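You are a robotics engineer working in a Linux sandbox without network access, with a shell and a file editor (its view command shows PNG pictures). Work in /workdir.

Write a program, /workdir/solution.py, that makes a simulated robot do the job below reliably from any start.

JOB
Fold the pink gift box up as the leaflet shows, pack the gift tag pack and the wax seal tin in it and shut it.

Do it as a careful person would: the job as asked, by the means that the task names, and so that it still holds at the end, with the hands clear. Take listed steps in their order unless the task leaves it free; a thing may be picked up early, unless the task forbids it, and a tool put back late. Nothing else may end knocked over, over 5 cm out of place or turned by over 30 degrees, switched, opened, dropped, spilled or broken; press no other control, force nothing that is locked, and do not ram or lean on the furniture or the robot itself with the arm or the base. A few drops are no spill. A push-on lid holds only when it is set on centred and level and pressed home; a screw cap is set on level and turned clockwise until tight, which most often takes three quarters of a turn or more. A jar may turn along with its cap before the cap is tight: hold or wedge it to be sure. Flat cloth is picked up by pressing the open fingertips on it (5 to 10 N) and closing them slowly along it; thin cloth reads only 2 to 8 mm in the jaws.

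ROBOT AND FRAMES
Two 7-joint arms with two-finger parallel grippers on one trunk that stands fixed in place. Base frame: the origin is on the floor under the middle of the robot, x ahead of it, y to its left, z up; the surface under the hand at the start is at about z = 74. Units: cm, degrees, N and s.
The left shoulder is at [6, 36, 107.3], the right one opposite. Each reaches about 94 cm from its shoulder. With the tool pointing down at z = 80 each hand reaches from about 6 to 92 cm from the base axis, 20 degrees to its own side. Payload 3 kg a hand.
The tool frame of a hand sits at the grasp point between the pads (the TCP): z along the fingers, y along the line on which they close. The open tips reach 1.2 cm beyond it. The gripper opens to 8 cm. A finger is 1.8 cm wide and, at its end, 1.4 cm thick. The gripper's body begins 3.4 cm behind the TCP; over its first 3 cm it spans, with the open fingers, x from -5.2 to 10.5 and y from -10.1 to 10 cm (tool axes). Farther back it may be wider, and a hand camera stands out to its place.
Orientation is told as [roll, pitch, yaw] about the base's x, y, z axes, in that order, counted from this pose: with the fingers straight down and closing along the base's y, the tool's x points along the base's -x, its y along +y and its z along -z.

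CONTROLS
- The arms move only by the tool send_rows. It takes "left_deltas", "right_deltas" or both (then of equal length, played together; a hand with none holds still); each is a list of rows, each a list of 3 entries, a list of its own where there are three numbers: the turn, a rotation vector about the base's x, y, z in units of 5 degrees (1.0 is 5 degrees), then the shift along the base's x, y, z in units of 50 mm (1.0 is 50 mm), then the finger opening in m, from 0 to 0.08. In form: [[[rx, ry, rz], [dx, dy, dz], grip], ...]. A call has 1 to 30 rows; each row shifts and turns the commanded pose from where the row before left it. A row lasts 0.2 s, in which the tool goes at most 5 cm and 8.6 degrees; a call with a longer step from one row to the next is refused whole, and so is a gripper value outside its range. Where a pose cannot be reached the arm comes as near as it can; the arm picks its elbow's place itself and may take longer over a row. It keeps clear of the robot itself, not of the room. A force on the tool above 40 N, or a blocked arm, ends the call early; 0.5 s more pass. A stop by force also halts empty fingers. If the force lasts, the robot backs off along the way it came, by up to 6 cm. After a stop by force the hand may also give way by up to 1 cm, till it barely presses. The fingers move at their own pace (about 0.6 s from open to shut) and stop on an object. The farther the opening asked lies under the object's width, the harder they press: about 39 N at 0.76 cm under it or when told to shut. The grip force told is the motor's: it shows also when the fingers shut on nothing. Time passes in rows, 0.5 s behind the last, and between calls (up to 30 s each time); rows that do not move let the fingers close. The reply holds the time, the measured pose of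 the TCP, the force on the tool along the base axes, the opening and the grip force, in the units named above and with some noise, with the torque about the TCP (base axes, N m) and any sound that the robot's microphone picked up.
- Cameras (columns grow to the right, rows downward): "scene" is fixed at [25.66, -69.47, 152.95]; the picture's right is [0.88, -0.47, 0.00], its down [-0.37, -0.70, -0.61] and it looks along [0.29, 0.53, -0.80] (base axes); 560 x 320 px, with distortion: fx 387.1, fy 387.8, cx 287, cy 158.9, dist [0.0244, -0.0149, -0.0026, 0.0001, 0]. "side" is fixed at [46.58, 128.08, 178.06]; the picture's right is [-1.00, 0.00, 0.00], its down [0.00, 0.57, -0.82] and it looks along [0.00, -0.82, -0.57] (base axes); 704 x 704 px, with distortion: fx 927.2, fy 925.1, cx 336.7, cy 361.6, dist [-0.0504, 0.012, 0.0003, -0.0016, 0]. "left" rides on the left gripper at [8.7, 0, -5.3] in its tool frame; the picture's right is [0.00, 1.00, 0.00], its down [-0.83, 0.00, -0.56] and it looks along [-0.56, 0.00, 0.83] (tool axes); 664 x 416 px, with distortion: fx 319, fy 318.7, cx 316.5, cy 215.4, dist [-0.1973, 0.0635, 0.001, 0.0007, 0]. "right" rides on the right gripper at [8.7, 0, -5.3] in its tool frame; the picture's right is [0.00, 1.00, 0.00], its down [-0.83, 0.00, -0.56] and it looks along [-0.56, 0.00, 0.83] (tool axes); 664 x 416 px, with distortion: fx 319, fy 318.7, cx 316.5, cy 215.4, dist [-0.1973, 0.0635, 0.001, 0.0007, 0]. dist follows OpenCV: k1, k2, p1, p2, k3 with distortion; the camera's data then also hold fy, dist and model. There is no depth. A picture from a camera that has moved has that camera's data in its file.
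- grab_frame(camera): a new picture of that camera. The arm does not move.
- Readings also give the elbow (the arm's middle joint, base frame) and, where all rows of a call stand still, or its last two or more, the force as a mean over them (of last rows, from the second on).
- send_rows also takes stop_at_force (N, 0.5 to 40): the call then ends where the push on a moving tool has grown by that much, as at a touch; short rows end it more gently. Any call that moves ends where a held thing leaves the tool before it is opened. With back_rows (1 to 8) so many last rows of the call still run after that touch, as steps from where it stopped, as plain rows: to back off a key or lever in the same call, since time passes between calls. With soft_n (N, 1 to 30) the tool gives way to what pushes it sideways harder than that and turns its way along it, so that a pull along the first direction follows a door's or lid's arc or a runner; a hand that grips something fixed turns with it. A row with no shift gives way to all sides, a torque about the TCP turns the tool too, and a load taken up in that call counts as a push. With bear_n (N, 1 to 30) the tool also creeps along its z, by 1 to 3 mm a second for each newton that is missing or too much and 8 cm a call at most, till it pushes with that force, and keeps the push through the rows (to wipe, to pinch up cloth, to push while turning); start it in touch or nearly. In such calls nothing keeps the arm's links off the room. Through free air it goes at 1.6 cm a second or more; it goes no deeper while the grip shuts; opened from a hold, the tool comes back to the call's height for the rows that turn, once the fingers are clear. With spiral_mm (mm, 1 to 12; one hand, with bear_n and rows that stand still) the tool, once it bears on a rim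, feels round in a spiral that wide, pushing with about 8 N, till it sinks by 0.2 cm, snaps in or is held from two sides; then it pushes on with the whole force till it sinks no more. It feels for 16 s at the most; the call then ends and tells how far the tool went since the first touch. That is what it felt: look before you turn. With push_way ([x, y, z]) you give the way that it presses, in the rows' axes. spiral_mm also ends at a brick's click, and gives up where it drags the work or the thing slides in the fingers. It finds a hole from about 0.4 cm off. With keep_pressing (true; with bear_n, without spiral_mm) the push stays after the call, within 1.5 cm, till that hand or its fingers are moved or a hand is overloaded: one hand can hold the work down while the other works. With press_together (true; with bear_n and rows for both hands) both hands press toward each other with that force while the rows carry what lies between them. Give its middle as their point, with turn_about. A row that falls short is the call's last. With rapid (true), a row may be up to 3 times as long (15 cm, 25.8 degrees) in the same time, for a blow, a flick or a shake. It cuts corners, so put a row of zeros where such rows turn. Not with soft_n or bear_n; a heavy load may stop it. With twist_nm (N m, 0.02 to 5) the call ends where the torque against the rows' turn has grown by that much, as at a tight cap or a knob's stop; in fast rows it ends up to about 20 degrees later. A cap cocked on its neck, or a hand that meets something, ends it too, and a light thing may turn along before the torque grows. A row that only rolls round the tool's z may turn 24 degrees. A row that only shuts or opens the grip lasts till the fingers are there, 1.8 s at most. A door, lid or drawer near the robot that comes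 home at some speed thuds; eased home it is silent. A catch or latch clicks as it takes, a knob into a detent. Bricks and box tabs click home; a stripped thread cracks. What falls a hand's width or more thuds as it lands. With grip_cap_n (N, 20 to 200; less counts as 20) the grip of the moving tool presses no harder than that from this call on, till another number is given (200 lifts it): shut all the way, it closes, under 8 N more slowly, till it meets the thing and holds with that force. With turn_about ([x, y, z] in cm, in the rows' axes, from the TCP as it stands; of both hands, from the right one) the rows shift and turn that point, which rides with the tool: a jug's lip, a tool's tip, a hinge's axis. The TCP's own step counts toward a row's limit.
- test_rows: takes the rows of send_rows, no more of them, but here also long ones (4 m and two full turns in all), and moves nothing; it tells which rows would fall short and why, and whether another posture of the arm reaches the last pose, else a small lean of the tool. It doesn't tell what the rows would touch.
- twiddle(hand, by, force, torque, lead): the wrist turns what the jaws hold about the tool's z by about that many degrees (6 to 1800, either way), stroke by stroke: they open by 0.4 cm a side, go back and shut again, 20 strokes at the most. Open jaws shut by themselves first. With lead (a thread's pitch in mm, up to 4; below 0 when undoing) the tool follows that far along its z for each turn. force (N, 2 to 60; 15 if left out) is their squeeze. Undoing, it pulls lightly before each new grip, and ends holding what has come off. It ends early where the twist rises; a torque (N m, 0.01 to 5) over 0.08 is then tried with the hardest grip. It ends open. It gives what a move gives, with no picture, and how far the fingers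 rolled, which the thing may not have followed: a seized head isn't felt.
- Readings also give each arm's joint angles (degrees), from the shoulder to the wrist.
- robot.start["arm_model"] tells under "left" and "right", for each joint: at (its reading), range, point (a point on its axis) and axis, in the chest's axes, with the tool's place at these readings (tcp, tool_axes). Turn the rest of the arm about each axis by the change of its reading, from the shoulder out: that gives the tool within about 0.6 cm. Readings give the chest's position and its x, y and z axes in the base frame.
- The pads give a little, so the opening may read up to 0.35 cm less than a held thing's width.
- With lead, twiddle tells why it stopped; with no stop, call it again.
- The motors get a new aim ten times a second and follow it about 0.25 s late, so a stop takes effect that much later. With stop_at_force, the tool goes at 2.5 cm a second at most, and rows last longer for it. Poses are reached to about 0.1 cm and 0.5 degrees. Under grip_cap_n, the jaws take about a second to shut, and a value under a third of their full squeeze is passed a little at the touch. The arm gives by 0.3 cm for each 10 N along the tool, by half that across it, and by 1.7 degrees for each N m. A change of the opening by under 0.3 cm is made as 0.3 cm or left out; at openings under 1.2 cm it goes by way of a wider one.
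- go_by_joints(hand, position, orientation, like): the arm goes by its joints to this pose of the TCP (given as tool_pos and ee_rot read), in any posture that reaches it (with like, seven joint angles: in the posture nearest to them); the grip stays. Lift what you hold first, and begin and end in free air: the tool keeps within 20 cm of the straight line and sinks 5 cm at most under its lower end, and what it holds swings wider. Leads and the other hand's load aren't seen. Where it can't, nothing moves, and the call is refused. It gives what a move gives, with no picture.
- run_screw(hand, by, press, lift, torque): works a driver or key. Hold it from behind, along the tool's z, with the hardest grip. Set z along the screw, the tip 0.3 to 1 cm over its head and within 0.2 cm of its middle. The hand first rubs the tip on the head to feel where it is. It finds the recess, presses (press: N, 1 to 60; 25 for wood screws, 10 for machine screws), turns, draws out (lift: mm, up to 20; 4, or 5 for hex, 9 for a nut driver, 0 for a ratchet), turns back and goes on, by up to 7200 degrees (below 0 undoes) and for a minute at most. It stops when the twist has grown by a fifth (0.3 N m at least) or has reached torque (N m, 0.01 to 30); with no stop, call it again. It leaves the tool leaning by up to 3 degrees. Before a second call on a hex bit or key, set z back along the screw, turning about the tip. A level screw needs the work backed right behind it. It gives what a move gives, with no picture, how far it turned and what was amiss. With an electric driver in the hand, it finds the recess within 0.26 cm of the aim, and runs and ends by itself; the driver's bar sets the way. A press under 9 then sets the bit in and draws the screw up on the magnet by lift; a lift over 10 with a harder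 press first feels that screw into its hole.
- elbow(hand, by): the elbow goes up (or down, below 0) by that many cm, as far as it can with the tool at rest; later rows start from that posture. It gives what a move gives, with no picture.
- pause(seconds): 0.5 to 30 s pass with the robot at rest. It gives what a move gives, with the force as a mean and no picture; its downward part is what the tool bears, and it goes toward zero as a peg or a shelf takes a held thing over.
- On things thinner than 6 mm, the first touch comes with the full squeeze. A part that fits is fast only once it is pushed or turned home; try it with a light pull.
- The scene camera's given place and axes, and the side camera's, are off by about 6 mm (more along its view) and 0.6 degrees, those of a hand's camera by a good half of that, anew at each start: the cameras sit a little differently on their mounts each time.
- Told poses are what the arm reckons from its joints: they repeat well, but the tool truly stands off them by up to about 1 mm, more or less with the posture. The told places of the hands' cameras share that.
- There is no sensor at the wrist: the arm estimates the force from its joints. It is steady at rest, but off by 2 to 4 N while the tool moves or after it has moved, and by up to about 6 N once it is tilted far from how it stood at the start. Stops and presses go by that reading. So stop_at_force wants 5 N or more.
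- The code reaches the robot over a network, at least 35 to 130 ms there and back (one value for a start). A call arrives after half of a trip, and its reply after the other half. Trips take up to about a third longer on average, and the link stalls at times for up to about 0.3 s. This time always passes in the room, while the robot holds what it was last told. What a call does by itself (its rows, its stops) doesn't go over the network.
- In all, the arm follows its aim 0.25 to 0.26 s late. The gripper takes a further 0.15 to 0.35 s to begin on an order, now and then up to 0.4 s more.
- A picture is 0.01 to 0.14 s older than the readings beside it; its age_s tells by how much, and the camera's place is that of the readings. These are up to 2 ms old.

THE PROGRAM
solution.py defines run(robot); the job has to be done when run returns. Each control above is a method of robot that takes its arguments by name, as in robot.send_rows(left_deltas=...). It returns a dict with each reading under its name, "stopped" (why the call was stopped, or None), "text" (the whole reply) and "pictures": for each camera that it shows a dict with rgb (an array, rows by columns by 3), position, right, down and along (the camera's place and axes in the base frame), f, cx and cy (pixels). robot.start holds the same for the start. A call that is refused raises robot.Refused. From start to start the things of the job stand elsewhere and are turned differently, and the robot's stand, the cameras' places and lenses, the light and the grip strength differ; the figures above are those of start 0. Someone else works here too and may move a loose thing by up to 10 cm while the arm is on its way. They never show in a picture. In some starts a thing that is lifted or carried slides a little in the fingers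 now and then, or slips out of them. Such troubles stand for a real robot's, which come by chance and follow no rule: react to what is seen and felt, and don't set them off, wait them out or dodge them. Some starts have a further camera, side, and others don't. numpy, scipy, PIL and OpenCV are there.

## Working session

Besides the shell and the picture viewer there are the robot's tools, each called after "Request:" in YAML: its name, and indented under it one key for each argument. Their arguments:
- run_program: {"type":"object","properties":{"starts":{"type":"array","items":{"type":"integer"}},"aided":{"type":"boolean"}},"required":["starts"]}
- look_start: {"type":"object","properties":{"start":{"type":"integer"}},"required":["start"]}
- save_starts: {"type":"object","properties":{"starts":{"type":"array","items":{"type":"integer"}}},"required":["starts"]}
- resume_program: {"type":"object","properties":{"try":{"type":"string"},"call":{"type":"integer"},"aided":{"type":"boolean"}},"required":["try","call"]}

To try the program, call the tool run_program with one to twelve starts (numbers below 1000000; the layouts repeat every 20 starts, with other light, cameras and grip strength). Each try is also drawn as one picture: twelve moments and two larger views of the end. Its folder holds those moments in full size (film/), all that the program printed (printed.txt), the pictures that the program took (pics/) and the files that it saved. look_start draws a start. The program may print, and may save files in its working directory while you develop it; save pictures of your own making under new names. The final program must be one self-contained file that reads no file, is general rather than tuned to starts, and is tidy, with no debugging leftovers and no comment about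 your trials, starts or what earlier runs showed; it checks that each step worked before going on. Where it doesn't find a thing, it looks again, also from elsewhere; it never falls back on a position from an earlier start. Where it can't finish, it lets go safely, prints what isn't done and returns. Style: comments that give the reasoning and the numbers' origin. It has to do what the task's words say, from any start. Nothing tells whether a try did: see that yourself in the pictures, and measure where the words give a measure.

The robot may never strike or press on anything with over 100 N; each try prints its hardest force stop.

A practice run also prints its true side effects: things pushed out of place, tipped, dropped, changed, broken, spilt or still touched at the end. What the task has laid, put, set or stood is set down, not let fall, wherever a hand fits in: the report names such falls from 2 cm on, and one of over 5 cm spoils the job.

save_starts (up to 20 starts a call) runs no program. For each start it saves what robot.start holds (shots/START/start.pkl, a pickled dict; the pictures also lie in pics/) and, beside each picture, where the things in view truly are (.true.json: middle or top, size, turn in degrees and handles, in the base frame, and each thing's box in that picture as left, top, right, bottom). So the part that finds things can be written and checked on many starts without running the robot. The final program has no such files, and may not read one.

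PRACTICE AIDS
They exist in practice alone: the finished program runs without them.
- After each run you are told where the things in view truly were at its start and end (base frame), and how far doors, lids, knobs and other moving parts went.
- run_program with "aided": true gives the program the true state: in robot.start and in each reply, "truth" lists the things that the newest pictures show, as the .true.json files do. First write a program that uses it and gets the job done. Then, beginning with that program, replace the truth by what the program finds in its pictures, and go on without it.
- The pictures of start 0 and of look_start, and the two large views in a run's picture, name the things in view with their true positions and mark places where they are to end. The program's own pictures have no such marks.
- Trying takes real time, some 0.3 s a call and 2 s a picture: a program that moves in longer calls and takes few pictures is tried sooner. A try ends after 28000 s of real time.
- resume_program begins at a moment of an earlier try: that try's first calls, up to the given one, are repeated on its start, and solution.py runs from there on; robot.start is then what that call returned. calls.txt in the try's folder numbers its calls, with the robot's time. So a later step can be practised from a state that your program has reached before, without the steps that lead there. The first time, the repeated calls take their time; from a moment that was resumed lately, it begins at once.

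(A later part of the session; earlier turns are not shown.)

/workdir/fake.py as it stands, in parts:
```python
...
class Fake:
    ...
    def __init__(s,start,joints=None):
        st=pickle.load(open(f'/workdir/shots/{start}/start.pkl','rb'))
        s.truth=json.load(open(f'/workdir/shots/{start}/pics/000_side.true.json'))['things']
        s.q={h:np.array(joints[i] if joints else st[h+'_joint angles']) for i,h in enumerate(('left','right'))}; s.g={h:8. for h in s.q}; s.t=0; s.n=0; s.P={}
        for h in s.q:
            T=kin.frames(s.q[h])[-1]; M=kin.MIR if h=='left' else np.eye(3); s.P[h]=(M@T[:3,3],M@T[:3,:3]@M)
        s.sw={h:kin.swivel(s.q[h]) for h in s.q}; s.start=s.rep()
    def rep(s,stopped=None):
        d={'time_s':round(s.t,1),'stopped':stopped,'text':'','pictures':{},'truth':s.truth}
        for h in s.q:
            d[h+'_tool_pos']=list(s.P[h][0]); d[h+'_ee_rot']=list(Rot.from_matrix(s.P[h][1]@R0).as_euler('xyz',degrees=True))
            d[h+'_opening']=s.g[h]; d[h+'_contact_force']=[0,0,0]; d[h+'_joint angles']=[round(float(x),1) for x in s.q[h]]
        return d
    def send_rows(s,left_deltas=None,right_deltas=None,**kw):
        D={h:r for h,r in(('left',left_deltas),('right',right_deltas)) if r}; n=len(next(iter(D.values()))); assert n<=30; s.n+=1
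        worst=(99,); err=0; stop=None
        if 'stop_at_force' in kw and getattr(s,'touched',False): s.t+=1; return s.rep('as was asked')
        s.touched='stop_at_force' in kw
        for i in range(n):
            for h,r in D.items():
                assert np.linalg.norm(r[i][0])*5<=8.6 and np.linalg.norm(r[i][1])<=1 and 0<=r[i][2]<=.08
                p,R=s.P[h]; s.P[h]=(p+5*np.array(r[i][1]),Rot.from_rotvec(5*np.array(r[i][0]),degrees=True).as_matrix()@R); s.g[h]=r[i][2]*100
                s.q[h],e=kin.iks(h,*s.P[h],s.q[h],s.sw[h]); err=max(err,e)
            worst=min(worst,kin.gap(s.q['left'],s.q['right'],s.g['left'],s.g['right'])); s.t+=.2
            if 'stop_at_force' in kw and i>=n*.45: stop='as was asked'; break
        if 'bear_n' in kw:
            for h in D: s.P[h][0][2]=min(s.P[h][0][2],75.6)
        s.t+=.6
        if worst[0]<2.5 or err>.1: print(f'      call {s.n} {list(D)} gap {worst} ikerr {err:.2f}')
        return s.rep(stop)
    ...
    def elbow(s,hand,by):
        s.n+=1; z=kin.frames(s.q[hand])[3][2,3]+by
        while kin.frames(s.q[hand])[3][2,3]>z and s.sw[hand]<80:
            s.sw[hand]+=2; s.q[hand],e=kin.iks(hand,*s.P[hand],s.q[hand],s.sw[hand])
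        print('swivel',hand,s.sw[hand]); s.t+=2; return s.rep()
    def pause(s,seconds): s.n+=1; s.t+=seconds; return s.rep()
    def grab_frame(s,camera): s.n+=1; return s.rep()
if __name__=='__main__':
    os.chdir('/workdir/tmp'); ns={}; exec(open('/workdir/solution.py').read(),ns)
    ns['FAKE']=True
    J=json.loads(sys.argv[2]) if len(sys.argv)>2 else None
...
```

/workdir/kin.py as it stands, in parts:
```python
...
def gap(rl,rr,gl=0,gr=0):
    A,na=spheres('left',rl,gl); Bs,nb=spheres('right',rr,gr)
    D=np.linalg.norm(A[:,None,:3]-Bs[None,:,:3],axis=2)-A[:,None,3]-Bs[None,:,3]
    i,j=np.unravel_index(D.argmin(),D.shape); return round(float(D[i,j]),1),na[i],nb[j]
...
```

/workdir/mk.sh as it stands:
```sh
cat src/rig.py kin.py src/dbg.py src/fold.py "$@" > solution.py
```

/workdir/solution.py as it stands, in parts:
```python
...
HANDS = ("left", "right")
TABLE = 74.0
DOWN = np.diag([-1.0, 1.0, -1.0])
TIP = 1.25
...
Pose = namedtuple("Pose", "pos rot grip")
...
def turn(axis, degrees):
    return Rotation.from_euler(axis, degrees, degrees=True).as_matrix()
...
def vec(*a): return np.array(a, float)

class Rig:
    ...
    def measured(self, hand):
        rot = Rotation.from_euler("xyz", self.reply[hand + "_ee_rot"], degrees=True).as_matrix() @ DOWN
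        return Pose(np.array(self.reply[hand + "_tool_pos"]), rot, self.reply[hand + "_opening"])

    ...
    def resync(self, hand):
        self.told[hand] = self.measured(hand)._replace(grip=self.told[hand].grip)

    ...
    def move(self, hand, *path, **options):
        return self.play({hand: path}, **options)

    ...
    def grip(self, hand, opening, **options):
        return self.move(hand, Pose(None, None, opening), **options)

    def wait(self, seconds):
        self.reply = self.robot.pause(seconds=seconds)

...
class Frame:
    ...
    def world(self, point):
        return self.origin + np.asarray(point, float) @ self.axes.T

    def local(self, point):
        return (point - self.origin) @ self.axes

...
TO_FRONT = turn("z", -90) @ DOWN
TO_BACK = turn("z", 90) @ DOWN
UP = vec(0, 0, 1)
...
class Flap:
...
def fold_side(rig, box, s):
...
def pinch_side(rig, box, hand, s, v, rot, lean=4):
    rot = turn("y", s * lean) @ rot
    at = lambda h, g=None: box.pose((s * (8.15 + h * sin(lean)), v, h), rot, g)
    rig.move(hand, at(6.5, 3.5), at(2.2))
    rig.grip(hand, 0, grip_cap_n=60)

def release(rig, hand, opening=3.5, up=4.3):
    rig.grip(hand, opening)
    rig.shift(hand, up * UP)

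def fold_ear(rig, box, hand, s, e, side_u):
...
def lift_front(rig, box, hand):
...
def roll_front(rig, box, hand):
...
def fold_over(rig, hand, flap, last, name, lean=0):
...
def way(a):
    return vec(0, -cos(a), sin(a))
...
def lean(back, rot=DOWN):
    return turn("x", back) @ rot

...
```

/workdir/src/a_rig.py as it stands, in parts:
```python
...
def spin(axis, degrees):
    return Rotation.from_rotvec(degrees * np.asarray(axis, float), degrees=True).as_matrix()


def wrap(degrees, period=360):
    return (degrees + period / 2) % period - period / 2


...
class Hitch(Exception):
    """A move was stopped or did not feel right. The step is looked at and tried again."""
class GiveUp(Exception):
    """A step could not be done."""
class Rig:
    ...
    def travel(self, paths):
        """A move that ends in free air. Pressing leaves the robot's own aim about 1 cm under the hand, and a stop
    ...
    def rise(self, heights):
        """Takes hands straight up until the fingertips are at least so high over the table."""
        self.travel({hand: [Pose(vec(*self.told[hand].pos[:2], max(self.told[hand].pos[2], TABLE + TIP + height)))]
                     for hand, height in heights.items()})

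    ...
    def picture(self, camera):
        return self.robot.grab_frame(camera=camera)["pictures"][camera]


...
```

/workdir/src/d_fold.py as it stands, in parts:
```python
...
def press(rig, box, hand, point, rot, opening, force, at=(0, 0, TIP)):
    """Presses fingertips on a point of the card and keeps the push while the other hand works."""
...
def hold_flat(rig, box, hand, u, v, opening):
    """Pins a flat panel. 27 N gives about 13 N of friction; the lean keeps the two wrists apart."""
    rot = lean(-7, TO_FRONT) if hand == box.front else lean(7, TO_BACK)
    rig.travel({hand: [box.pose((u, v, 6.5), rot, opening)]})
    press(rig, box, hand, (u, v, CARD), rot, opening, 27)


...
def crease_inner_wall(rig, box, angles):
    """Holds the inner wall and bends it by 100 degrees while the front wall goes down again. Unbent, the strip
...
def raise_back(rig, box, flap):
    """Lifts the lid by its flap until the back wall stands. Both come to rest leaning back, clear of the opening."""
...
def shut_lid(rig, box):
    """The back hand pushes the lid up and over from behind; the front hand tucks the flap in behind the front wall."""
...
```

View /workdir/tmp/o.png

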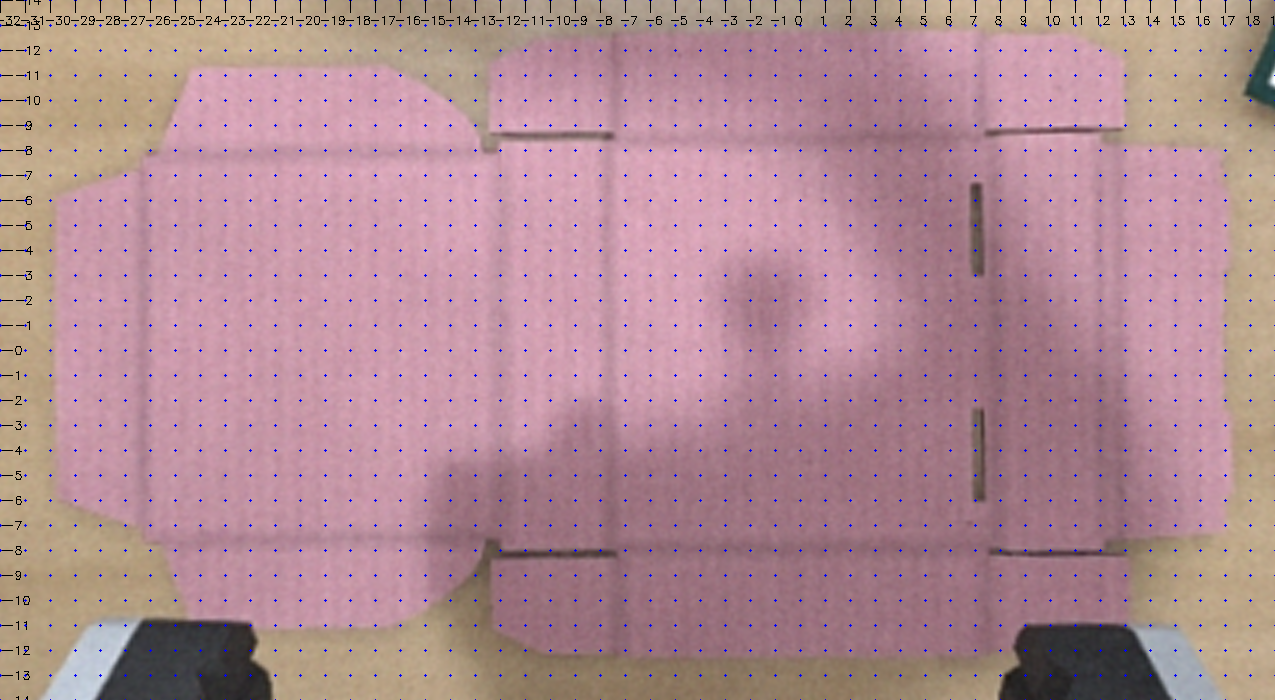

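```bash
cd /workdir; cat > src/b_model.py <<'E'
# ----------------------------------------------------------------------------------------------------- the blank

# Measured on the flat blank. Creases are taken as hinges in the middle of the card.
CARD = 0.3
HALF_U, HALF_V, EAR_V = 8.15, 7.65, 7.33       # the creases round the floor, and those of the ears
WALL, WALL_TOP, BACK_WALL, LID = 4.35, 0.6, 4.3, 14.3
WING_U, WING, FLAP_V, FLAP = 7.75, 3.55, -26.25, 3.6
RIM = 4.62                                     # the finished front wall's height

Panel = namedtuple("Panel", "parent hinge out outline")


def across(u0, v0, u1, v1):
    return [(-u0, v0), (u0, v0), (u1, v1), (-u1, v1)]


def blank_panels():
    """Each panel with its parent, a point of its crease, the way it points while flat and its (convex) outline."""
    panels = {
        "floor": Panel(None, (0, 0), (0, 1), across(HALF_U, -HALF_V, HALF_U, HALF_V)),
        "front wall": Panel("floor", (0, HALF_V), (0, 1), across(8.35, HALF_V, 8.35, 12.0)),
        "wall top": Panel("front wall", (0, 12.0), (0, 1), across(7.95, 12.0, 7.95, 12.6)),
        "inner wall": Panel("wall top", (0, 12.6), (0, 1), across(7.95, 12.6, 7.65, 16.7)),
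        "back wall": Panel("floor", (0, -HALF_V), (0, -1), across(8.3, -HALF_V, 8.3, -11.95)),
        "lid": Panel("back wall", (0, -11.95), (0, -1), across(WING_U, -11.95, WING_U, FLAP_V)),
        "flap": Panel("lid", (0, FLAP_V), (0, -1), across(7.25, FLAP_V, 6.1, FLAP_V - FLAP)),
    }
    for s in (1, -1):
        for name, parent, hinge, out, outline in (
                ("side", "floor", (HALF_U, 0), (1, 0), [(HALF_U, -EAR_V), (12.5, -EAR_V), (12.5, EAR_V), (HALF_U, EAR_V)]),
                ("front ear", ("side", s), (0, EAR_V), (0, 1),
                 [(8.5, EAR_V), (12.35, EAR_V), (12.35, 10.8), (11.4, 12.8), (8.5, 12.8)]),
                ("back ear", ("side", s), (0, -EAR_V), (0, -1),
                 [(8.5, -EAR_V), (12.35, -EAR_V), (12.35, -10.4), (11.4, -12.45), (8.5, -12.45)]),
                ("tab", "inner wall", (0, 16.7), (0, 1), [(2.65, 16.7), (6.35, 16.7), (6.2, 17.05), (2.8, 17.05)]),
                ("wing", "lid", (WING_U, 0), (1, 0),
                 [(WING_U, -12.7), (8.8, -13.1), (10.0, -14.4), (11.3, -16.6), (11.3, -24.4), (WING_U, -25.7)])):
            panels[name, s] = Panel(parent, vec(*hinge) * (s, 1), vec(*out) * (s, 1), np.multiply(outline, (s, 1)))
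    return panels


PANELS = blank_panels()


def slabs(angles):
    """The panels' corners in the box's frame, each as [underside, top side], with the creases at these angles."""
    placed, corners = {None: (np.eye(3), np.zeros(3))}, []
    for name, panel in PANELS.items():
        rot, shift = placed[panel.parent]
        if angles[name]:
            hinge, own = vec(*panel.hinge, CARD / 2), spin((panel.out[1], -panel.out[0], 0), angles[name])
            rot, shift = rot @ own, shift + rot @ (hinge - own @ hinge)
        placed[name] = rot, shift
        corners.append(np.array([[(u, v, h) for u, v in panel.outline] for h in (0, CARD)]) @ rot.T + shift)
    return corners


def edge_points(corners, spacing):
    return np.vstack([np.linspace(a, b, int(np.linalg.norm(b - a) / spacing) + 2)
                      for slab in corners for side in slab for a, b in zip(side, np.roll(side, 1, axis=0))])


E
cat > src/c_vision.py <<'E'
E
cat > src/f_main.py <<'E'
# ------------------------------------------------------------------------------------------------------- the job

Item = namedtuple("Item", "name width length parking place yaw")
ITEM_HEIGHT = 1.7
# In the box the pack lies across at the back and the tin before it, 1 cm clear of each other and of the flap's way.
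ITEMS = (Item("gift tag pack", 5.2, 9.0, (42, 41), (0, -3.1), 0),
         Item("wax seal tin", 4.8, 4.8, (54, 39), (0, 2.9), -90))
SIDES = (1, -1)


class Job:
    def __init__(self, robot):
        self.rig = Rig(robot)
        self.box, self.angles = None, dict.fromkeys(PANELS, 0.0)
        self.items, self.room = {}, None
        self.mounts = {hand: np.zeros(6) for hand in HANDS}
        self.work_x = 42.0

    # Looking

    def view(self, hand):
        return View(self.rig.picture(hand), self.mounts[hand])

    def survey(self, *loose):
        """Both cameras look down from 45 cm, and between them see all of the table that the work needs."""
        rig = self.rig
        rig.rise(dict.fromkeys(HANDS, 12))
        rig.travel({hand: [Pose(vec(53.5, y, 110), turn("y", 24) @ DOWN, 8)] for hand, y in zip(HANDS, (20, -24))})
        views = [self.view(hand) for hand in HANDS]
        self.locate(views, loose)
        return views

    def look(self, *loose):
        """Looks at the box from over its front, with the back hand out of sight behind the lid."""
        rig, box = self.rig, self.box
        paths = {}
        for hand, pose in (FRONT, box.pose((0, 9, 18), TO_FRONT, 8)), (BACK, box.pose((0, -35, 16), TO_BACK)):
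            paths[hand] = [Pose(vec(*rig.told[hand].pos[:2], max(rig.told[hand].pos[2], TABLE + 12))), pose]
        rig.travel(paths)
        views = [self.view(FRONT)]
        self.locate(views, loose)
        return views

    def look_from_side(self, u=-13, height=14, yaw=0):
        self.rig.travel({FRONT: [self.box.pose((u, 0, height), turn("z", yaw) @ DOWN, 8)]})
        return self.view(FRONT)

    def calibrate(self):
        views = self.look() + [self.look_from_side(-6, 18), self.look_from_side(0, 18, -90), self.look_from_side(4, 18, -170)]
        self.locate(views, ())

    # Trying

    def back_off(self):
        """Lets go of the card, if a hand has it, and takes both hands up."""
        rig = self.rig
        for hand in HANDS:
            for _ in range(3):
                try:
                    rig.resync(hand)
                    if rig.told[hand].grip < 3 and rig.measured(hand).grip > 0.1:
                        rig.grip(hand, 3.5)
                    rig.rise({hand: 12})
                    break
                except Hitch:
                    continue

    def step(self, what, act, look, done, tries=3):
        """Does a step and looks at the result, until it is seen to be done."""
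        for _ in range(tries):
            try:
                act()
            except Hitch as hitch:
                print(f"{what}: {hitch}")
                self.back_off()
            look()
            if done():
                return
        raise GiveUp(what)

    def standing(self, *names, least=68):
        return all(self.angles[name] >= least for name in names)

    # The loose things

    def hover_over(self, item):
        """Looks at an item from just over it, last thing before the grasp, since it may have been moved."""
        rig = self.rig
        for _ in range(5):
            spot = self.items[item]
            rot = turn("z", self.grasp_yaw(item, spot)) @ DOWN
            rig.rise({FRONT: 9})
            rig.travel({FRONT: [Pose(spot.world((0, 0, 11)), rot, 8)]})
            seen = self.find_item(item, [self.view(FRONT)])
            if seen is None:
                self.search(item)
                continue
            self.items[item] = seen
            if np.linalg.norm(seen.origin - spot.origin) < 2.5:
                return seen
        raise Hitch(f"the {item.name} is not where it can be seen from close by")

    def grasp_yaw(self, item, spot):
        if item.length > item.width:
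            return wrap(spot.yaw + 45, 180) - 45
        return -90 if self.in_box(spot, 2) else -45

    def in_box(self, spot, margin=0.0):
        u, v, _ = self.box.local(spot.origin)
        return abs(u) < HALF_U + margin and abs(v) < HALF_V + margin

    def carry(self, item, route, floor):
        """Picks an item up and takes it along `route` (x, y, the height of its underside, the hand's yaw) to set it
        down on a surface `floor` over the table. It is kept low, so that it falls little if it slips."""
        rig = self.rig
        spot = self.hover_over(item)
        rot = turn("z", self.grasp_yaw(item, spot)) @ DOWN
        base = CARD if self.in_box(spot) else 0
        grasp = TIP + 0.25                       # the fingertips 2.5 mm over what the item lies on
        rig.move(FRONT, Pose(spot.world((0, 0, base + 8)), rot, item.width + (1.2 if base else 2.6)),
                 Pose(spot.world((0, 0, base + grasp + 2.2))))
        if not rig.move(FRONT, Pose(spot.world((0, 0, base + grasp))), stop_at_force=12):
            raise Hitch(f"a finger met something on its way down to the {item.name}")
        rig.grip(FRONT, 0, grip_cap_n=25)
        try:
            if abs(rig.measured(FRONT).grip - item.width + 0.1) > 0.6:
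                raise Hitch(f"the jaws do not hold the {item.name} across")
            path = [Pose(vec(x, y, TABLE + height + grasp), turn("z", yaw) @ DOWN) for x, y, height, yaw in route]
            lift = max(route[0][2], RIM + 0.6 if base else 0)
            rig.move(FRONT, Pose(spot.world((0, 0, lift + grasp))), *path, Pose(vec(*route[-1][:2], TABLE + floor + grasp + 2)),
                     step=3)
        finally:
            if rig.measured(FRONT).grip > 2:
                rig.move(FRONT, Pose(vec(*rig.told[FRONT].pos[:2], TABLE + floor + grasp)), stop_at_force=9)
                rig.grip(FRONT, min(8, rig.measured(FRONT).grip + 0.9))
                self.items[item] = Frame(*rig.told[FRONT].pos[:2], route[-1][3])
            rig.rise({FRONT: 9})

    def search(self, item):
        """Looks for an item from higher up, then over the whole table."""
        rig, spot = self.rig, self.items[item]
        rig.travel({FRONT: [Pose(vec(*rig.told[FRONT].pos[:2], TABLE + 26)), Pose(spot.world((0, 0, 28)) - (6, 0, 0), DOWN, 8)]})
        seen = self.find_item(item, [self.view(FRONT)]) or self.find_item(item, self.survey())
        if seen is None:
            raise GiveUp(f"finding the {item.name}")
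        self.items[item] = seen

    def park(self, item):
        """The items lie where the blank has to go, so they wait at the far left."""
        def look():
            self.items[item] = self.find_item(item, [self.view(FRONT)]) or self.items[item]

        self.step(f"setting the {item.name} aside", lambda: self.carry(item, [(*item.parking, 2.4, item.yaw / 2)], 0), look,
                  lambda: self.items[item].y > 35, tries=5)

    def pack(self, item):
        def act():
            box, high = self.box, RIM + 0.6
            route = [(0, 15, 2.4), (0, 14, high), (*item.place, high)]
            if self.in_box(self.items[item], 3):
                route = route[-1:]
            self.carry(item, [(*box.world((u, v, 0))[:2], height, box.yaw + item.yaw) for u, v, height in route], CARD)

        def look():
            self.items[item] = self.find_item(item, self.look()) or self.items[item]

        def done():
            return np.abs(self.box.local(self.items[item].origin)[:2] - item.place).max() < 1.2

        self.step(f"packing the {item.name}", act, look, done, tries=5)

    # The steps, in the leaflet's order

    def get_ready(self):
        rig = self.rig
        views = self.survey()
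        for item in ITEMS:
            self.items[item] = self.find_item(item, views)
        # Elbows swung outwards keep the forearms apart when the hands work close together.
        rig.travel({FRONT: [Pose(vec(48, 20, 90), turn("z", -45) @ DOWN)], BACK: [Pose(vec(48, -20, 90), TO_BACK)]})
        for hand in HANDS:
            rig.reply = rig.robot.elbow(hand=hand, by=-5)
        rig.travel({BACK: [Pose(vec(46, -32, 95))]})
        for item in ITEMS:
            self.park(item)
        self.survey()

    def first_side(self):
        """The side nearer to the robot is folded where the blank lies, and is then the handle to move it by."""
        s = -1 if abs(self.box.yaw) < 90 else 1

        def act():
            yaw = wrap(self.box.yaw, 180)
            upright = Frame(self.box.x, self.box.y, yaw, mirrored=yaw < 0)
            fold_side(self.rig, upright, s if abs(wrap(self.box.yaw - yaw)) < 90 else -s, self.angles["side", s])

        self.step("folding the first side up", act, lambda: self.survey(("side", s)), lambda: self.standing(("side", s)))

    def turn_to_work(self):
        rig, s = self.rig, max(SIDES, key=lambda s: self.angles["side", s])
        goal = Frame(self.work_x, 3)

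        def act():
            box = self.box
            hand_yaw = wrap(box.yaw, 180) + 90
            stroke = [frame for frame in self.plan(goal) if -5 < hand_yaw + wrap(frame.yaw - box.yaw) < 190]
            rig.travel({FRONT: [Pose(vec(45, 38, 105), TO_FRONT)], BACK: [Pose(rig.told[BACK].pos, TO_BACK)]})
            on_wall = pinch_side(rig, box, BACK, s, 0, turn("z", hand_yaw - box.yaw) @ DOWN)
            rig.move(BACK, *map(on_wall, stroke), step=2)
            release(rig, BACK)
            rig.travel({BACK: [Pose(rig.told[BACK].pos + 8 * UP, TO_BACK)]})
            self.box = stroke[-1]

        self.step("bringing the blank between the hands", act, self.survey, lambda: self.near(goal), tries=5)
        self.calibrate()

    def plan(self, goal):
        box = self.box
        return [Frame(*p) for p in np.linspace((box.x, box.y, box.yaw), (goal.x, goal.y, goal.yaw), 16)[1:]]

    def near(self, goal):
        return np.linalg.norm(self.box.origin - goal.origin) < 2.5 and abs(wrap(self.box.yaw - goal.yaw)) < 6

    def second_side(self):
        s = min(SIDES, key=lambda s: self.angles["side", s])
        self.step("folding the second side up", lambda: fold_side(self.rig, self.box, s, self.angles["side", s]),
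                  lambda: self.look(("side", s)), lambda: self.standing(("side", s)))

    def front_ears(self):
        rig, ears = self.rig, [("front ear", s) for s in SIDES]

        def act():
            box = self.box
            for s in SIDES:
                if not self.standing(("front ear", s), least=30):
                    rig.travel({FRONT: [box.pose((8 * s, 12, 8), TO_FRONT, 4.5)]})
                    pinch_side(rig, box, BACK, s, -6.3, TO_BACK, 4)
                    fold_ear(rig, box, FRONT, s, 1)
                    release(rig, BACK)

        self.step("folding the front ears in", act, lambda: self.look(*ears), lambda: self.standing(*ears, least=30))

    def front_wall(self):
        rig, strip = self.rig, ("front wall", "wall top", "inner wall")

        def look():
            self.look(*strip)

        self.step("folding the front wall up", lambda: lift_front(rig, self.box, self.angles["front wall"]), look,
                  lambda: self.standing("front wall", least=35))
        self.step("creasing the inner wall", lambda: crease_inner_wall(rig, self.box, [self.angles[n] for n in strip]), look,
                  lambda: self.standing("inner wall", least=35))
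        self.step("locking the inner wall", lambda: roll_front(rig, self.box), look,
                  lambda: self.standing("front wall", least=80))

    def back_ears(self):
        rig, ears = self.rig, [("back ear", s) for s in SIDES]

        def act():
            box, rot = self.box, lean(-7, TO_FRONT)
            rig.travel({FRONT: [box.pose((0, 7.35, 8), rot, 0)], BACK: [box.pose((0, -13, 8), TO_BACK, 4.5)]})
            press(rig, box, FRONT, (0, 7.35, RIM), rot, 0, 20)
            for s in SIDES:
                if not self.standing(("back ear", s), least=30):
                    fold_ear(rig, box, BACK, s, -1)

        self.step("folding the back ears in", act, lambda: self.look(*ears), lambda: self.standing(*ears, least=30))

    def move_along(self):
        """Brings the lid between the hands."""
        rig, goal = self.rig, Frame(self.work_x + 1, 19)

        def act():
            on_wall = pinch_side(rig, self.box, FRONT, 1, 3, TO_FRONT)
            rig.move(FRONT, on_wall(goal), step=2)
            release(rig, FRONT)
            self.box = goal

        self.step("moving the box along", act, self.look, lambda: self.near(goal))

    def lid_flaps(self):
        rig, wings = self.rig, [("wing", s) for s in SIDES]

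        def act():
            box = self.box
            rig.travel({FRONT: [box.pose((0, -16, 9), lean(-7, TO_FRONT), 3)], BACK: [box.pose((9, -29, 8), TO_BACK, 0)]})
            hold_flat(rig, box, FRONT, 0, -16, 3)
            for s in SIDES:
                if not self.standing(("wing", s), least=80):
                    rig.travel({BACK: [box.pose((9.5 * s, -27, 6.5), TO_BACK)]})
                    fold_over(rig, BACK, Flap(box, (WING_U * s, -24.2), (s, 0), WING, TO_BACK), self.angles["wing", s], 170)
                    rig.travel({BACK: [box.pose((9.5 * s, -27, 6.5), TO_BACK)]})
            # The flap is bent less, so that it springs against the front wall from inside and holds the lid.
            if not self.standing("flap", least=50):
                rig.travel({BACK: [box.pose((4.7, -33, 6.5), TO_BACK), box.pose((4.7, -33, 6.5), DOWN)]})
                fold_over(rig, BACK, Flap(box, (4.7, FLAP_V), (0, -1), FLAP, DOWN), self.angles["flap"], 125, 15)

        self.step("folding the lid's wings and flap in", act, lambda: self.look(*wings, "flap"),
                  lambda: self.standing(*wings, least=80) and self.standing("flap", least=50))

    def back_wall(self):
        self.step("folding the back wall up", lambda: raise_back(self.rig, self.box, self.angles["flap"]),
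                  lambda: self.look("back wall", "lid"), lambda: self.standing("back wall", least=25))

    def pack_both(self):
        for item in ITEMS:
            self.pack(item)

    def shut(self):
        def act():
            shut_lid(self.rig, self.box)
            self.rig.rise({BACK: 12})
            self.rig.wait(3)

        def look():
            self.look("back wall", "lid")
            self.locate([self.look_from_side(-17, 9)], ("lid",))

        self.step("shutting the lid", act, look, lambda: self.angles["back wall"] + self.angles["lid"] > 174)

    STEPS = (get_ready, first_side, turn_to_work, second_side, front_ears, front_wall, back_ears, move_along,
             lid_flaps, back_wall, pack_both, shut)


E
cat > src/z_dbg.py <<'E'
import pickle
np.set_printoptions(precision=2, suppress=True)
NAMES={'left side':('side',1),'right side':('side',-1),'left front ear':('front ear',1),'right front ear':('front ear',-1),'left back ear':('back ear',1),'right back ear':('back ear',-1),'left lid wing':('wing',1),'right lid wing':('wing',-1),'lid flap':'flap','front wall':'front wall','wall top':'wall top','inner wall':'inner wall','back wall':'back wall','lid':'lid'}
def short(n): return (''.join(w[0] for w in n[0].split())+'+-'[n[1]<0]) if isinstance(n,tuple) else {'lid':'LID','flap':'FL'}.get(n,''.join(w[0] for w in n.split()).upper())
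class Log:
    def __init__(s,robot): s._r=robot; s.start=robot.start; s.Refused=robot.Refused; s.n=OFFSET; s.t=0; s.T={}; s.f=open('joints.txt','w'); s.note(robot.start)
    def note(s,r): s.T.update({t['name'].replace('pink gift box ',''):t for t in r.get('truth',[])})
    def __getattr__(s,k):
        f=getattr(s._r,k)
        def g(**kw):
            r=f(**kw); s.n+=1; s.t=r.get('time_s',s.t)
            if k=='grab_frame':
                s.note(r); pickle.dump((r['pictures'][kw['camera']],kw['camera'],dict(s.T)),open(f'v{s.n:03d}.pkl','wb'))
            elif 'left_joint angles' in r:
                jl,jr=r['left_joint angles'],r['right_joint angles']
                s.f.write(f"{s.n} {r['time_s']} {jl} {jr} {gap(jl,jr,r['left_opening'],r['right_opening'])} P {r['left_tool_pos']} {r['right_tool_pos']} F {r['left_contact_force']} {r['right_contact_force']} op {r['left_opening']} {r['right_opening']} {r['stopped'] or ''}\n"); s.f.flush()
                odd=[l[:140] for l in r.get('text','').split('\n') if l.startswith('heard') or 'reach' in l or 'short' in l]
                if odd: print('  ',s.n,odd)
            return r
        return g
def true_box(T):
    b=T['pink gift box']; yaw=b['yaw']-180
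    ax=[np.degrees(np.arctan2(*(np.array(T[k]['axis'][:2])[::-1]))) for k in ('back wall','front wall','left side','right side') if k in T]
    d=[x for x in [(a-yaw+45)%90-45 for a in ax] if abs(x)<1.2]
    if d: yaw+=np.mean(d)/2
    return Frame(b['centre'][0],b['centre'][1],wrap(yaw)),{n:T[k]['now'] if k in T else 0 for k,n in NAMES.items()}
def true_item(T,item):
    t=T.get(item.name); return t and Frame(*t['centre'][:2],t['yaw']+90)
class Truthful(Job):
    def view(self,hand): return self.rig.picture(hand)
    def locate(self,views,loose):
        R=self.rig.robot
        if FAKE:
            self.box=self.box or true_box(R.T)[0]
            for n in loose: self.angles[n]={'front wall':85 if self.angles['inner wall']>35 else 47,'wall top':6,'inner wall':55 if self.angles['front wall']>35 else 0,'flap':69,'back wall':90}.get(n,90)
            print(R.n,loose); return
        self.box,a=true_box(R.T); self.angles.update(a)
        print(f'[{R.n}|{R.t:.0f}] {self.box.x:.1f} {self.box.y:.1f} {self.box.yaw:.1f}',' '.join(f'{short(n)}={a[n]:.0f}' for n in loose))
    def find_item(self,item,views):
        if FAKE and item in self.items: return self.items[item]
        return true_item(self.rig.robot.T,item)
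FAKE=False; OFFSET=0; FIRST=0; LAST=99; JOB=Truthful
def setup(job): pass
def run(robot):
    job=JOB(Log(robot)); setup(job)
    try:
        for k,s in enumerate(Job.STEPS):
            if FIRST<=k<=LAST: print('==',k,s.__name__,job.rig.robot.n); s(job)
    except (GiveUp,Hitch) as e: print('GAVE UP',e)
E
echo 'cat src/[a-f]_*.py kin.py src/z_dbg.py "$@" > solution.py' > mk.sh
sh mk.sh
python - <<'E'
import re
s=open('/workdir/fake.py').read()
s=s.replace("def grab_frame(s,camera): s.n+=1; return s.rep()","def grab_frame(s,camera): s.n+=1; r=s.rep(); r['pictures']={camera:None}; return r")
s=s.replace("s.truth=json.load(open(f'/workdir/shots/{start}/pics/000_side.true.json'))['things']","import glob; s.truth=[t for f in glob.glob(f'/workdir/shots/{start}/pics/*.true.json') for t in json.load(open(f))['things']]")
s=s.replace("""        if 'stop_at_force' in kw and getattr(s,'touched',False): s.t+=1; return s.rep('as was asked')
        s.touched='stop_at_force' in kw""","""        feel=kw.get('stop_at_force')==7
        if feel and getattr(s,'touched',False): s.t+=1; return s.rep('as was asked')
        s.touched=feel""")
s=s.replace("if 'stop_at_force' in kw and i>=n*.45","if feel and i>=n*.4")
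s=s.replace("s.P[h][0][2]=min(s.P[h][0][2],75.6)","s.P[h][0][2]-=.5\n        if kw.get('grip_cap_n')==25: s.g['left']=5.0\n        s.F=[0,0,0]\n        if kw=={} and len(D)==1 and n>8:\n            d=np.sum([r[1] for r in next(iter(D.values()))],0); s.F=list(-8*d*[1,1,0]/(1e-6+np.linalg.norm(d[:2])))")
s=s.replace("d[h+'_contact_force']=[0,0,0]","d[h+'_contact_force']=getattr(s,'F',[0,0,0])")
s=s.replace("s.g[h]=r[i][2]*100","s.g[h]=5. if r[i][2]==0 and s.g[h]==5. else r[i][2]*100")
s=s.replace("worst[0]<2.5","worst[0]<1.0")
s=s.replace("    ns['FAKE']=True","    ns['FAKE']=True; ns['LAST']=int(os.environ.get('LAST',99))")
open('/workdir/fake.py','w').write(s)
E
python fake.py 4 | grep -v '^[0-9]' | cut -c1-120
```

```text
== 0 get_ready 0
swivel left 33.98485516601431
swivel right 33.20191970553007
== 1 first_side 34
== 2 turn_to_work 51
== 3 second_side 71
== 4 front_ears 86
      call 92 ['left'] gap (-0.8, (8, 14), (8, 14)) ikerr 0.02
      call 93 ['left'] gap (-0.5, (8, 14), (8, 14)) ikerr 0.01
      call 95 ['left'] gap (-0.5, (8, 14), (8, 14)) ikerr 0.01
      call 96 ['left'] gap (-0.8, (8, 14), (8, 14)) ikerr 0.01
      call 104 ['left'] gap (-0.8, (8, 14), (8, 14)) ikerr 0.02
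      call 105 ['left'] gap (-0.5, (8, 14), (8, 14)) ikerr 0.01
      call 107 ['left'] gap (-0.5, (8, 14), (8, 14)) ikerr 0.01
      call 108 ['left'] gap (-0.8, (8, 14), (8, 14)) ikerr 0.01
== 5 front_wall 112
      call 144 ['left'] gap (0.8, (8, 6), (8, 15)) ikerr 0.00
      call 145 ['left'] gap (0.4, (8, 6), (8, 15)) ikerr 0.00
      call 146 ['left'] gap (0.4, (8, 6), (8, 15)) ikerr 0.02
      call 147 ['left'] gap (0.5, (8, 6), (8, 15)) ikerr 0.00
      call 148 ['left'] gap (0.5, (8, 6), (8, 15)) ikerr 0.00
      call 149 ['left'] gap (0.3, (8, 6), (8, 14)) ikerr 0.02
      call 150 ['left'] gap (0.3, (8, 6), (8, 14)) ikerr 0.02
      call 151 ['left'] gap (-0.1, (8, 6), (8, 1)) ikerr 0.00
      call 152 ['left'] gap (-0.1, (8, 6), (8, 1)) ikerr 0.00
      call 154 ['left'] gap (-0.1, (8, 6), (8, 1)) ikerr 0.00
      call 155 ['left'] gap (-0.1, (8, 6), (8, 1)) ikerr 0.00
      call 156 ['left'] gap (-0.0, (8, 6), (8, 1)) ikerr 0.00
      call 157 ['left'] gap (0.0, (8, 6), (8, 1)) ikerr 0.00
      call 158 ['left'] gap (0.1, (8, 6), (8, 1)) ikerr 0.00
      call 159 ['left'] gap (0.1, (8, 6), (8, 1)) ikerr 0.00
      call 160 ['left', 'right'] gap (-0.1, (8, 6), (8, 1)) ikerr 0.00
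== 6 back_ears 161
== 7 move_along 178
== 8 lid_flaps 186
      call 198 ['right'] gap (0.6, (8, 14), (8, 6)) ikerr 0.02
      call 200 ['right'] gap (0.7, (8, 14), (8, 6)) ikerr 0.02
      call 209 ['right'] gap (0.6, (8, 14), (8, 0)) ikerr 0.02
      call 211 ['right'] gap (0.7, (8, 14), (8, 0)) ikerr 0.02
      call 215 ['right'] gap (0.6, (8, 14), (8, 6)) ikerr 0.00
      call 216 ['right'] gap (0.6, (8, 14), (8, 6)) ikerr 0.00
      call 219 ['right'] gap (0.9, (8, 14), (8, 6)) ikerr 0.00
      call 220 ['right'] gap (0.2, (8, 15), (8, 6)) ikerr 0.02
      call 222 ['right'] gap (0.3, (8, 15), (8, 6)) ikerr 0.00
      call 223 ['left', 'right'] gap (0.8, (8, 14), (8, 6)) ikerr 0.02
== 9 back_wall 224
      call 231 ['right'] gap (-5.6, (5, 7), (6, 2)) ikerr 0.02
      call 233 ['right'] gap (-3.6, (5, 5), (6, 4)) ikerr 0.01
== 10 pack_both 237
== 11 shut 261
      call 271 ['right'] gap (-0.4, (8, 14), (8, 14)) ikerr 0.01
      call 279 ['left'] gap (23.7, (8, 13), (8, 6)) ikerr 0.44
time 429.0999999999925
```

```bash
cd /workdir; sed -n 3,16p runs/050_start4/joints.txt | cut -c1-150; grep -E '^(229|230|231|232|233) ' tmp/joints.txt | cut -c1-200
```

```text
4 send_rows 326.3 [-96.2, 69.8, 61.7, 156.2, -68.5, 30.3, -59.3] [-10.1, 25.2, 36.2, 136.3, -33.7, 26.9, 54.2] (27.2, (8, 14), (8, 6)) F [0.0, -0.3, 1
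5 send_rows 327.9 [-95.3, 70.0, 60.2, 155.7, -69.4, 29.4, -59.7] [-10.1, 25.2, 36.2, 136.3, -33.7, 26.9, 54.2] (27.2, (8, 14), (8, 6)) F [-1.8, 1.6, 1
6 send_rows 329.4 [-95.3, 70.1, 60.0, 155.6, -69.3, 29.4, -59.9] [-14.6, 35.2, 36.4, 145.0, -28.5, -0.2, 43.4] (26.4, (8, 14), (8, 6)) F [-1.9, 2.2, 1
7 send_rows 330.8 [-95.2, 70.1, 60.0, 155.5, -69.4, 29.4, -59.8] [-15.0, 35.3, 36.6, 145.1, -28.5, -0.5, 43.3] (26.5, (8, 14), (8, 6)) F [-1.8, 2.7, 1
8 send_rows 334.1 [-95.1, 70.1, 59.8, 155.4, -69.5, 29.2, -59.8] [51.1, 64.8, 27.1, 41.0, -45.2, 126.4, 63.9] (2.6, (8, 15), (8, 13)) F [-1.5, 2.1, 16
9 pause 337.2 [-95.1, 70.1, 59.8, 155.4, -69.5, 29.2, -59.8] [51.1, 64.8, 27.1, 41.1, -45.2, 126.3, 63.9] (2.5, (8, 15), (8, 13)) F [-1.7, 2.1, 16.5] 
11 send_rows 339.2 [-95.1, 70.2, 59.7, 155.4, -69.4, 29.2, -60.0] [16.9, 29.3, 38.4, 108.4, -36.2, 81.4, 71.8] (13.0, (8, 14), (8, 13)) F [-1.7, 2.9, 
12 send_rows 340.4 [-95.2, 70.2, 59.7, 155.4, -69.3, 29.2, -60.1] [16.5, 29.1, 38.5, 108.7, -35.9, 80.7, 71.6] (13.1, (8, 14), (8, 13)) F [-2.0, 2.7, 
13 send_rows 341.2 [-95.1, 70.2, 59.7, 155.4, -69.3, 29.2, -60.0] [18.5, 28.8, 39.1, 103.9, -34.3, 85.5, 70.6] (12.9, (8, 14), (8, 6)) F [-1.9, 2.0, 1
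15 send_rows 345.6 [-94.9, 70.1, 59.6, 155.3, -69.4, 29.0, -60.0] [-16.6, 21.5, 45.8, 140.7, 70.8, 20.1, -132.4] (33.8, (8, 14), (8, 14)) F [-3.3, 4.1
16 send_rows 346.6 [-95.0, 70.2, 59.6, 155.3, -69.2, 29.0, -60.1] [-9.1, 30.6, 46.1, 134.5, 71.6, 11.9, -130.7] (27.7, (8, 14), (8, 14)) F [-2.6, 2.1,
17 send_rows 347.4 [-95.0, 70.1, 59.5, 155.3, -69.2, 29.0, -60.2] [-6.6, 26.4, 46.0, 134.4, 68.7, 13.6, -123.5] (25.9, (8, 14), (8, 20)) F [-2.7, 3.7,
18 send_rows 348.2 [-94.9, 70.2, 59.5, 155.3, -69.2, 28.9, -60.2] [-3.8, 24.2, 45.4, 133.3, 65.8, 14.5, -117.2] (23.6, (8, 14), (8, 20)) F [-2.8, 3.1,
19 send_rows 349.0 [-94.9, 70.1, 59.5, 155.3, -69.2, 28.9, -60.2] [-0.4, 23.5, 44.4, 131.5, 62.6, 14.6, -111.4] (21.3, (8, 14), (8, 20)) F [-3.1, 3.9,
229 352.4 [-72.4, 36.5, 65.8, 157.0, 25.9, 15.0, -124.8] [-30.0, 45.4, 45.9, 139.8, -74.6, 10.2, 79.6] (26.3, (8, 14), (8, 6)) P [np.float64(42.999999999999964), np.float64(27.373671179172472), np.flo
230 353.2 [-72.4, 36.5, 65.8, 157.0, 25.9, 15.0, -124.8] [-30.0, 45.4, 45.9, 139.8, -74.6, 10.2, 79.6] (26.3, (8, 14), (8, 6)) P [np.float64(42.999999999999964), np.float64(27.373671179172472), np.flo
231 356.2 [-72.4, 36.5, 65.8, 157.0, 25.9, 15.0, -124.8] [48.2, 66.1, 36.6, 42.1, -51.6, 128.2, 67.6] (-5.6, (5, 7), (6, 2)) P [np.float64(42.999999999999964), np.float64(27.373671179172472), np.float
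232 358.7 [-72.4, 36.5, 65.8, 157.0, 25.9, 15.0, -124.8] [48.2, 66.1, 36.6, 42.1, -51.6, 128.2, 67.6] (-5.6, (5, 7), (6, 2)) P [np.float64(42.999999999999964), np.float64(27.373671179172472), np.float
233 360.3 [-72.4, 36.5, 65.8, 157.0, 25.9, 15.0, -124.8] [1.3, 39.4, 58.9, 107.8, -46.8, 89.2, 80.4] (9.5, (5, 7), (6, 4)) P [np.float64(42.999999999999964), np.float64(27.373671179172472), np.float64
```

```bash
cd /workdir; sed -i 's/s, -6.3, TO_BACK, 4)/s, -6.5, TO_BACK, 4)/' src/f_main.py; sh mk.sh; for s in 0 1 8 12 14 15 17 10; do echo "start $s"; LAST=2 python fake.py $s | grep -E 'call|GAVE|Error' | cut -c1-100 | head -5; done
```

```text
start 0
start 1
start 8
start 12
start 14
start 15
start 17
      call 9 ['left'] gap (44.7, (5, 5), (5, 7)) ikerr 5.96
start 10
      call 13 ['left'] gap (38.8, (8, 13), (8, 14)) ikerr 0.86
      call 14 ['left'] gap (38.8, (8, 13), (8, 14)) ikerr 0.86
```

Request:
run_program:
  starts: [0]
  aided: true

```text
start 0: the program ran to its end; ended at 329 s after 204 calls; force stops 3, the hardest at 51 N; side effects: none; picture: runs/054_start0/film.png
truly, at the start (base frame, cm): pink gift box middle [47.1, -14.0, 74.1], turned 153.0 degrees; gift tag pack middle [41.9, 14.2, 74.8], turned -21.0 degrees; pink gift box inside top [47.0, -14.2, 74.3], turned 153.0 degrees; wax seal tin middle [53.1, 13.0, 74.8], turned -76.0 degrees; pink gift box left back ear middle [51.9, -27.4, 74.1], turned to 0.0 degrees (shut 90.0, open 0.0); pink gift box left side middle [56.3, -18.7, 74.1], turned to 0.0 degrees (shut 90.0, open 0.0); pink gift box left lid wing middle [46.7, -35.6, 74.1], turned to 0.0 degrees (shut 90.0, open 0.0); pink gift box back wall middle [42.7, -22.8, 74.1], turned to -0.0 degrees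 (shut 90.0, open 0.0); pink gift box left front ear middle [60.8, -9.7, 74.1], turned to -0.0 degrees (shut 90.0, open 0.0); pink gift box lid middle [38.5, -31.1, 74.1], turned to 0.0 degrees (shut 90.0, open 0.0); pink gift box front wall middle [51.6, -5.3, 74.1], turned to -0.0 degrees (shut 90.0, open 0.0); roller handle middle [69.0, -46.1, 76.5], turned -90.0 degrees; pink gift box wall top middle [52.7, -3.0, 74.1], turned to -0.0 degrees (shut 90.0, open 0.0); iron type holder middle [69.0, 4.0, 75.0], turned -90.0 degrees; pink gift box right back ear middle [33.5, -18.1, 74.1], turned to 0.0 degrees (shut 90.0, open 0.0); pink gift box inner wall middle [53.8, -0.9, 74.1], turned to 0.0 degrees (shut 90.0, open 0.0)
truly, at the end (base frame, cm): pink gift box middle [41.0, 2.9, 74.2], turned 173.0 degrees; gift tag pack middle [42.1, 40.9, 74.8], turned 90.0 degrees; pink gift box inside top [40.9, 2.7, 74.3], turned 173.0 degrees; wax seal tin middle [54.0, 39.0, 74.8], turned -76.0 degrees; pink gift box inner wall middle [42.0, 11.2, 79.4], turned to 46.6 degrees (shut 90.0, open 0.0); pink gift box wall top middle [42.2, 13.0, 77.9], turned to 48.5 degrees (shut 90.0, open 0.0); pink gift box front wall middle [42.1, 11.8, 75.9], turned to 52.3 degrees (shut 90.0, open 0.0); pink gift box left front ear middle [47.5, 9.6, 76.5], turned to 87.9 degrees (shut 90.0, open 0.0); pink gift box right front ear middle [36.3, 10.8, 76.5], turned to 90.3 degrees (shut 90.0, open 0.0); pink gift box lid flap middle [37.5, -24.9, 74.2], turned to 0.7 degrees (shut 90.0, open 0.0); pink gift box right side middle [32.7, 3.9, 76.3], turned to 85.3 degrees (shut 90.0, open 0.0); pink gift box left side middle [49.3, 1.9, 76.3], turned to 84.5 degrees (shut 90.0, open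 0.0); pink gift box lid middle [38.6, -16.1, 74.2], turned to -0.0 degrees (shut 90.0, open 0.0); pink gift box left lid wing middle [47.8, -17.5, 74.2], turned to 0.1 degrees (shut 90.0, open 0.0); pink gift box right lid wing middle [29.3, -15.2, 74.2], turned to 0.0 degrees (shut 90.0, open 0.0); pink gift box right back ear middle [30.8, -5.6, 76.2], turned to -16.1 degrees (shut 90.0, open 0.0)
truly, parts that move: pink gift box left back ear turns from 90 (shut) to 0 (open) degrees: 0 at the start, -46.6 to 0.3 on the way, -14.6 at the end; pink gift box left side turns from 90 (shut) to 0 (open) degrees: 0 at the start, 0 to 151.4 on the way, 84.5 at the end; pink gift box left lid wing turns from 90 (shut) to 0 (open) degrees: 0 at the start, 0 to 0.1 on the way, 0.1 at the end; pink gift box back wall turns from 90 (shut) to 0 (open) degrees: -0 at the start, -0.7 to 0.3 on the way, 0 at the end; pink gift box left front ear turns from 90 (shut) to 0 (open) degrees: -0 at the start, -46.7 to 156.7 on the way, 87.9 at the end; pink gift box lid turns from 90 (shut) to 0 (open) degrees: 0 at the start, -0.2 to 0.2 on the way, -0 at the end; pink gift box front wall turns from 90 (shut) to 0 (open) degrees: -0 at the start, -0.1 to 90.7 on the way, 52.3 at the end; pink gift box wall top turns from 90 (shut) to 0 (open) degrees: -0 at the start, -0 to 71.6 on the way, 48.5 at the end
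== 0 get_ready 0
[4|2] 47.1 -14.0 -26.9 
[34|45] 47.1 -14.0 -26.9 
== 1 first_side 34
[53|81] 47.2 -14.1 -27.2 s-=85
== 2 turn_to_work 53
[67|103] 42.0 3.0 0.0 
[70|107] 42.0 3.0 0.0 
[77|117] 42.0 3.0 0.0 
== 3 second_side 77
[94|150] 42.0 3.0 -0.3 s+=84
== 4 front_ears 94
[120|194] 42.0 3.0 -0.1 fe+=88 fe-=90
== 5 front_wall 120
folding the front wall up: stopped in row 2 (left hand): the force on the tool passed its limit at 40 N (the readings are from after the stop); the commanded pose is now the measured one
[135|218] 42.1 2.2 -0.1 FW=7 WT=7 IW=6
[146|236] 42.1 2.2 -0.1 FW=47 WT=9 IW=8
[156|254] 42.1 2.2 -0.1 FW=16 WT=10 IW=53
[181|291] 41.0 3.9 -6.2 FW=52 WT=32 IW=71
locking the inner wall: stopped in row 2 (left hand): the force on the tool passed its limit at 43 N (the readings are from after the stop); the commanded pose is now the measured one
[193|310] 41.0 3.4 -6.9 FW=52 WT=48 IW=44
locking the inner wall: stopped in row 2 (left hand): the force on the tool passed its limit at 51 N (the readings are from after the stop); the commanded pose is now the measured one
[204|329] 41.0 2.9 -6.9 FW=52 WT=48 IW=47
GAVE UP locking the inner wall
```

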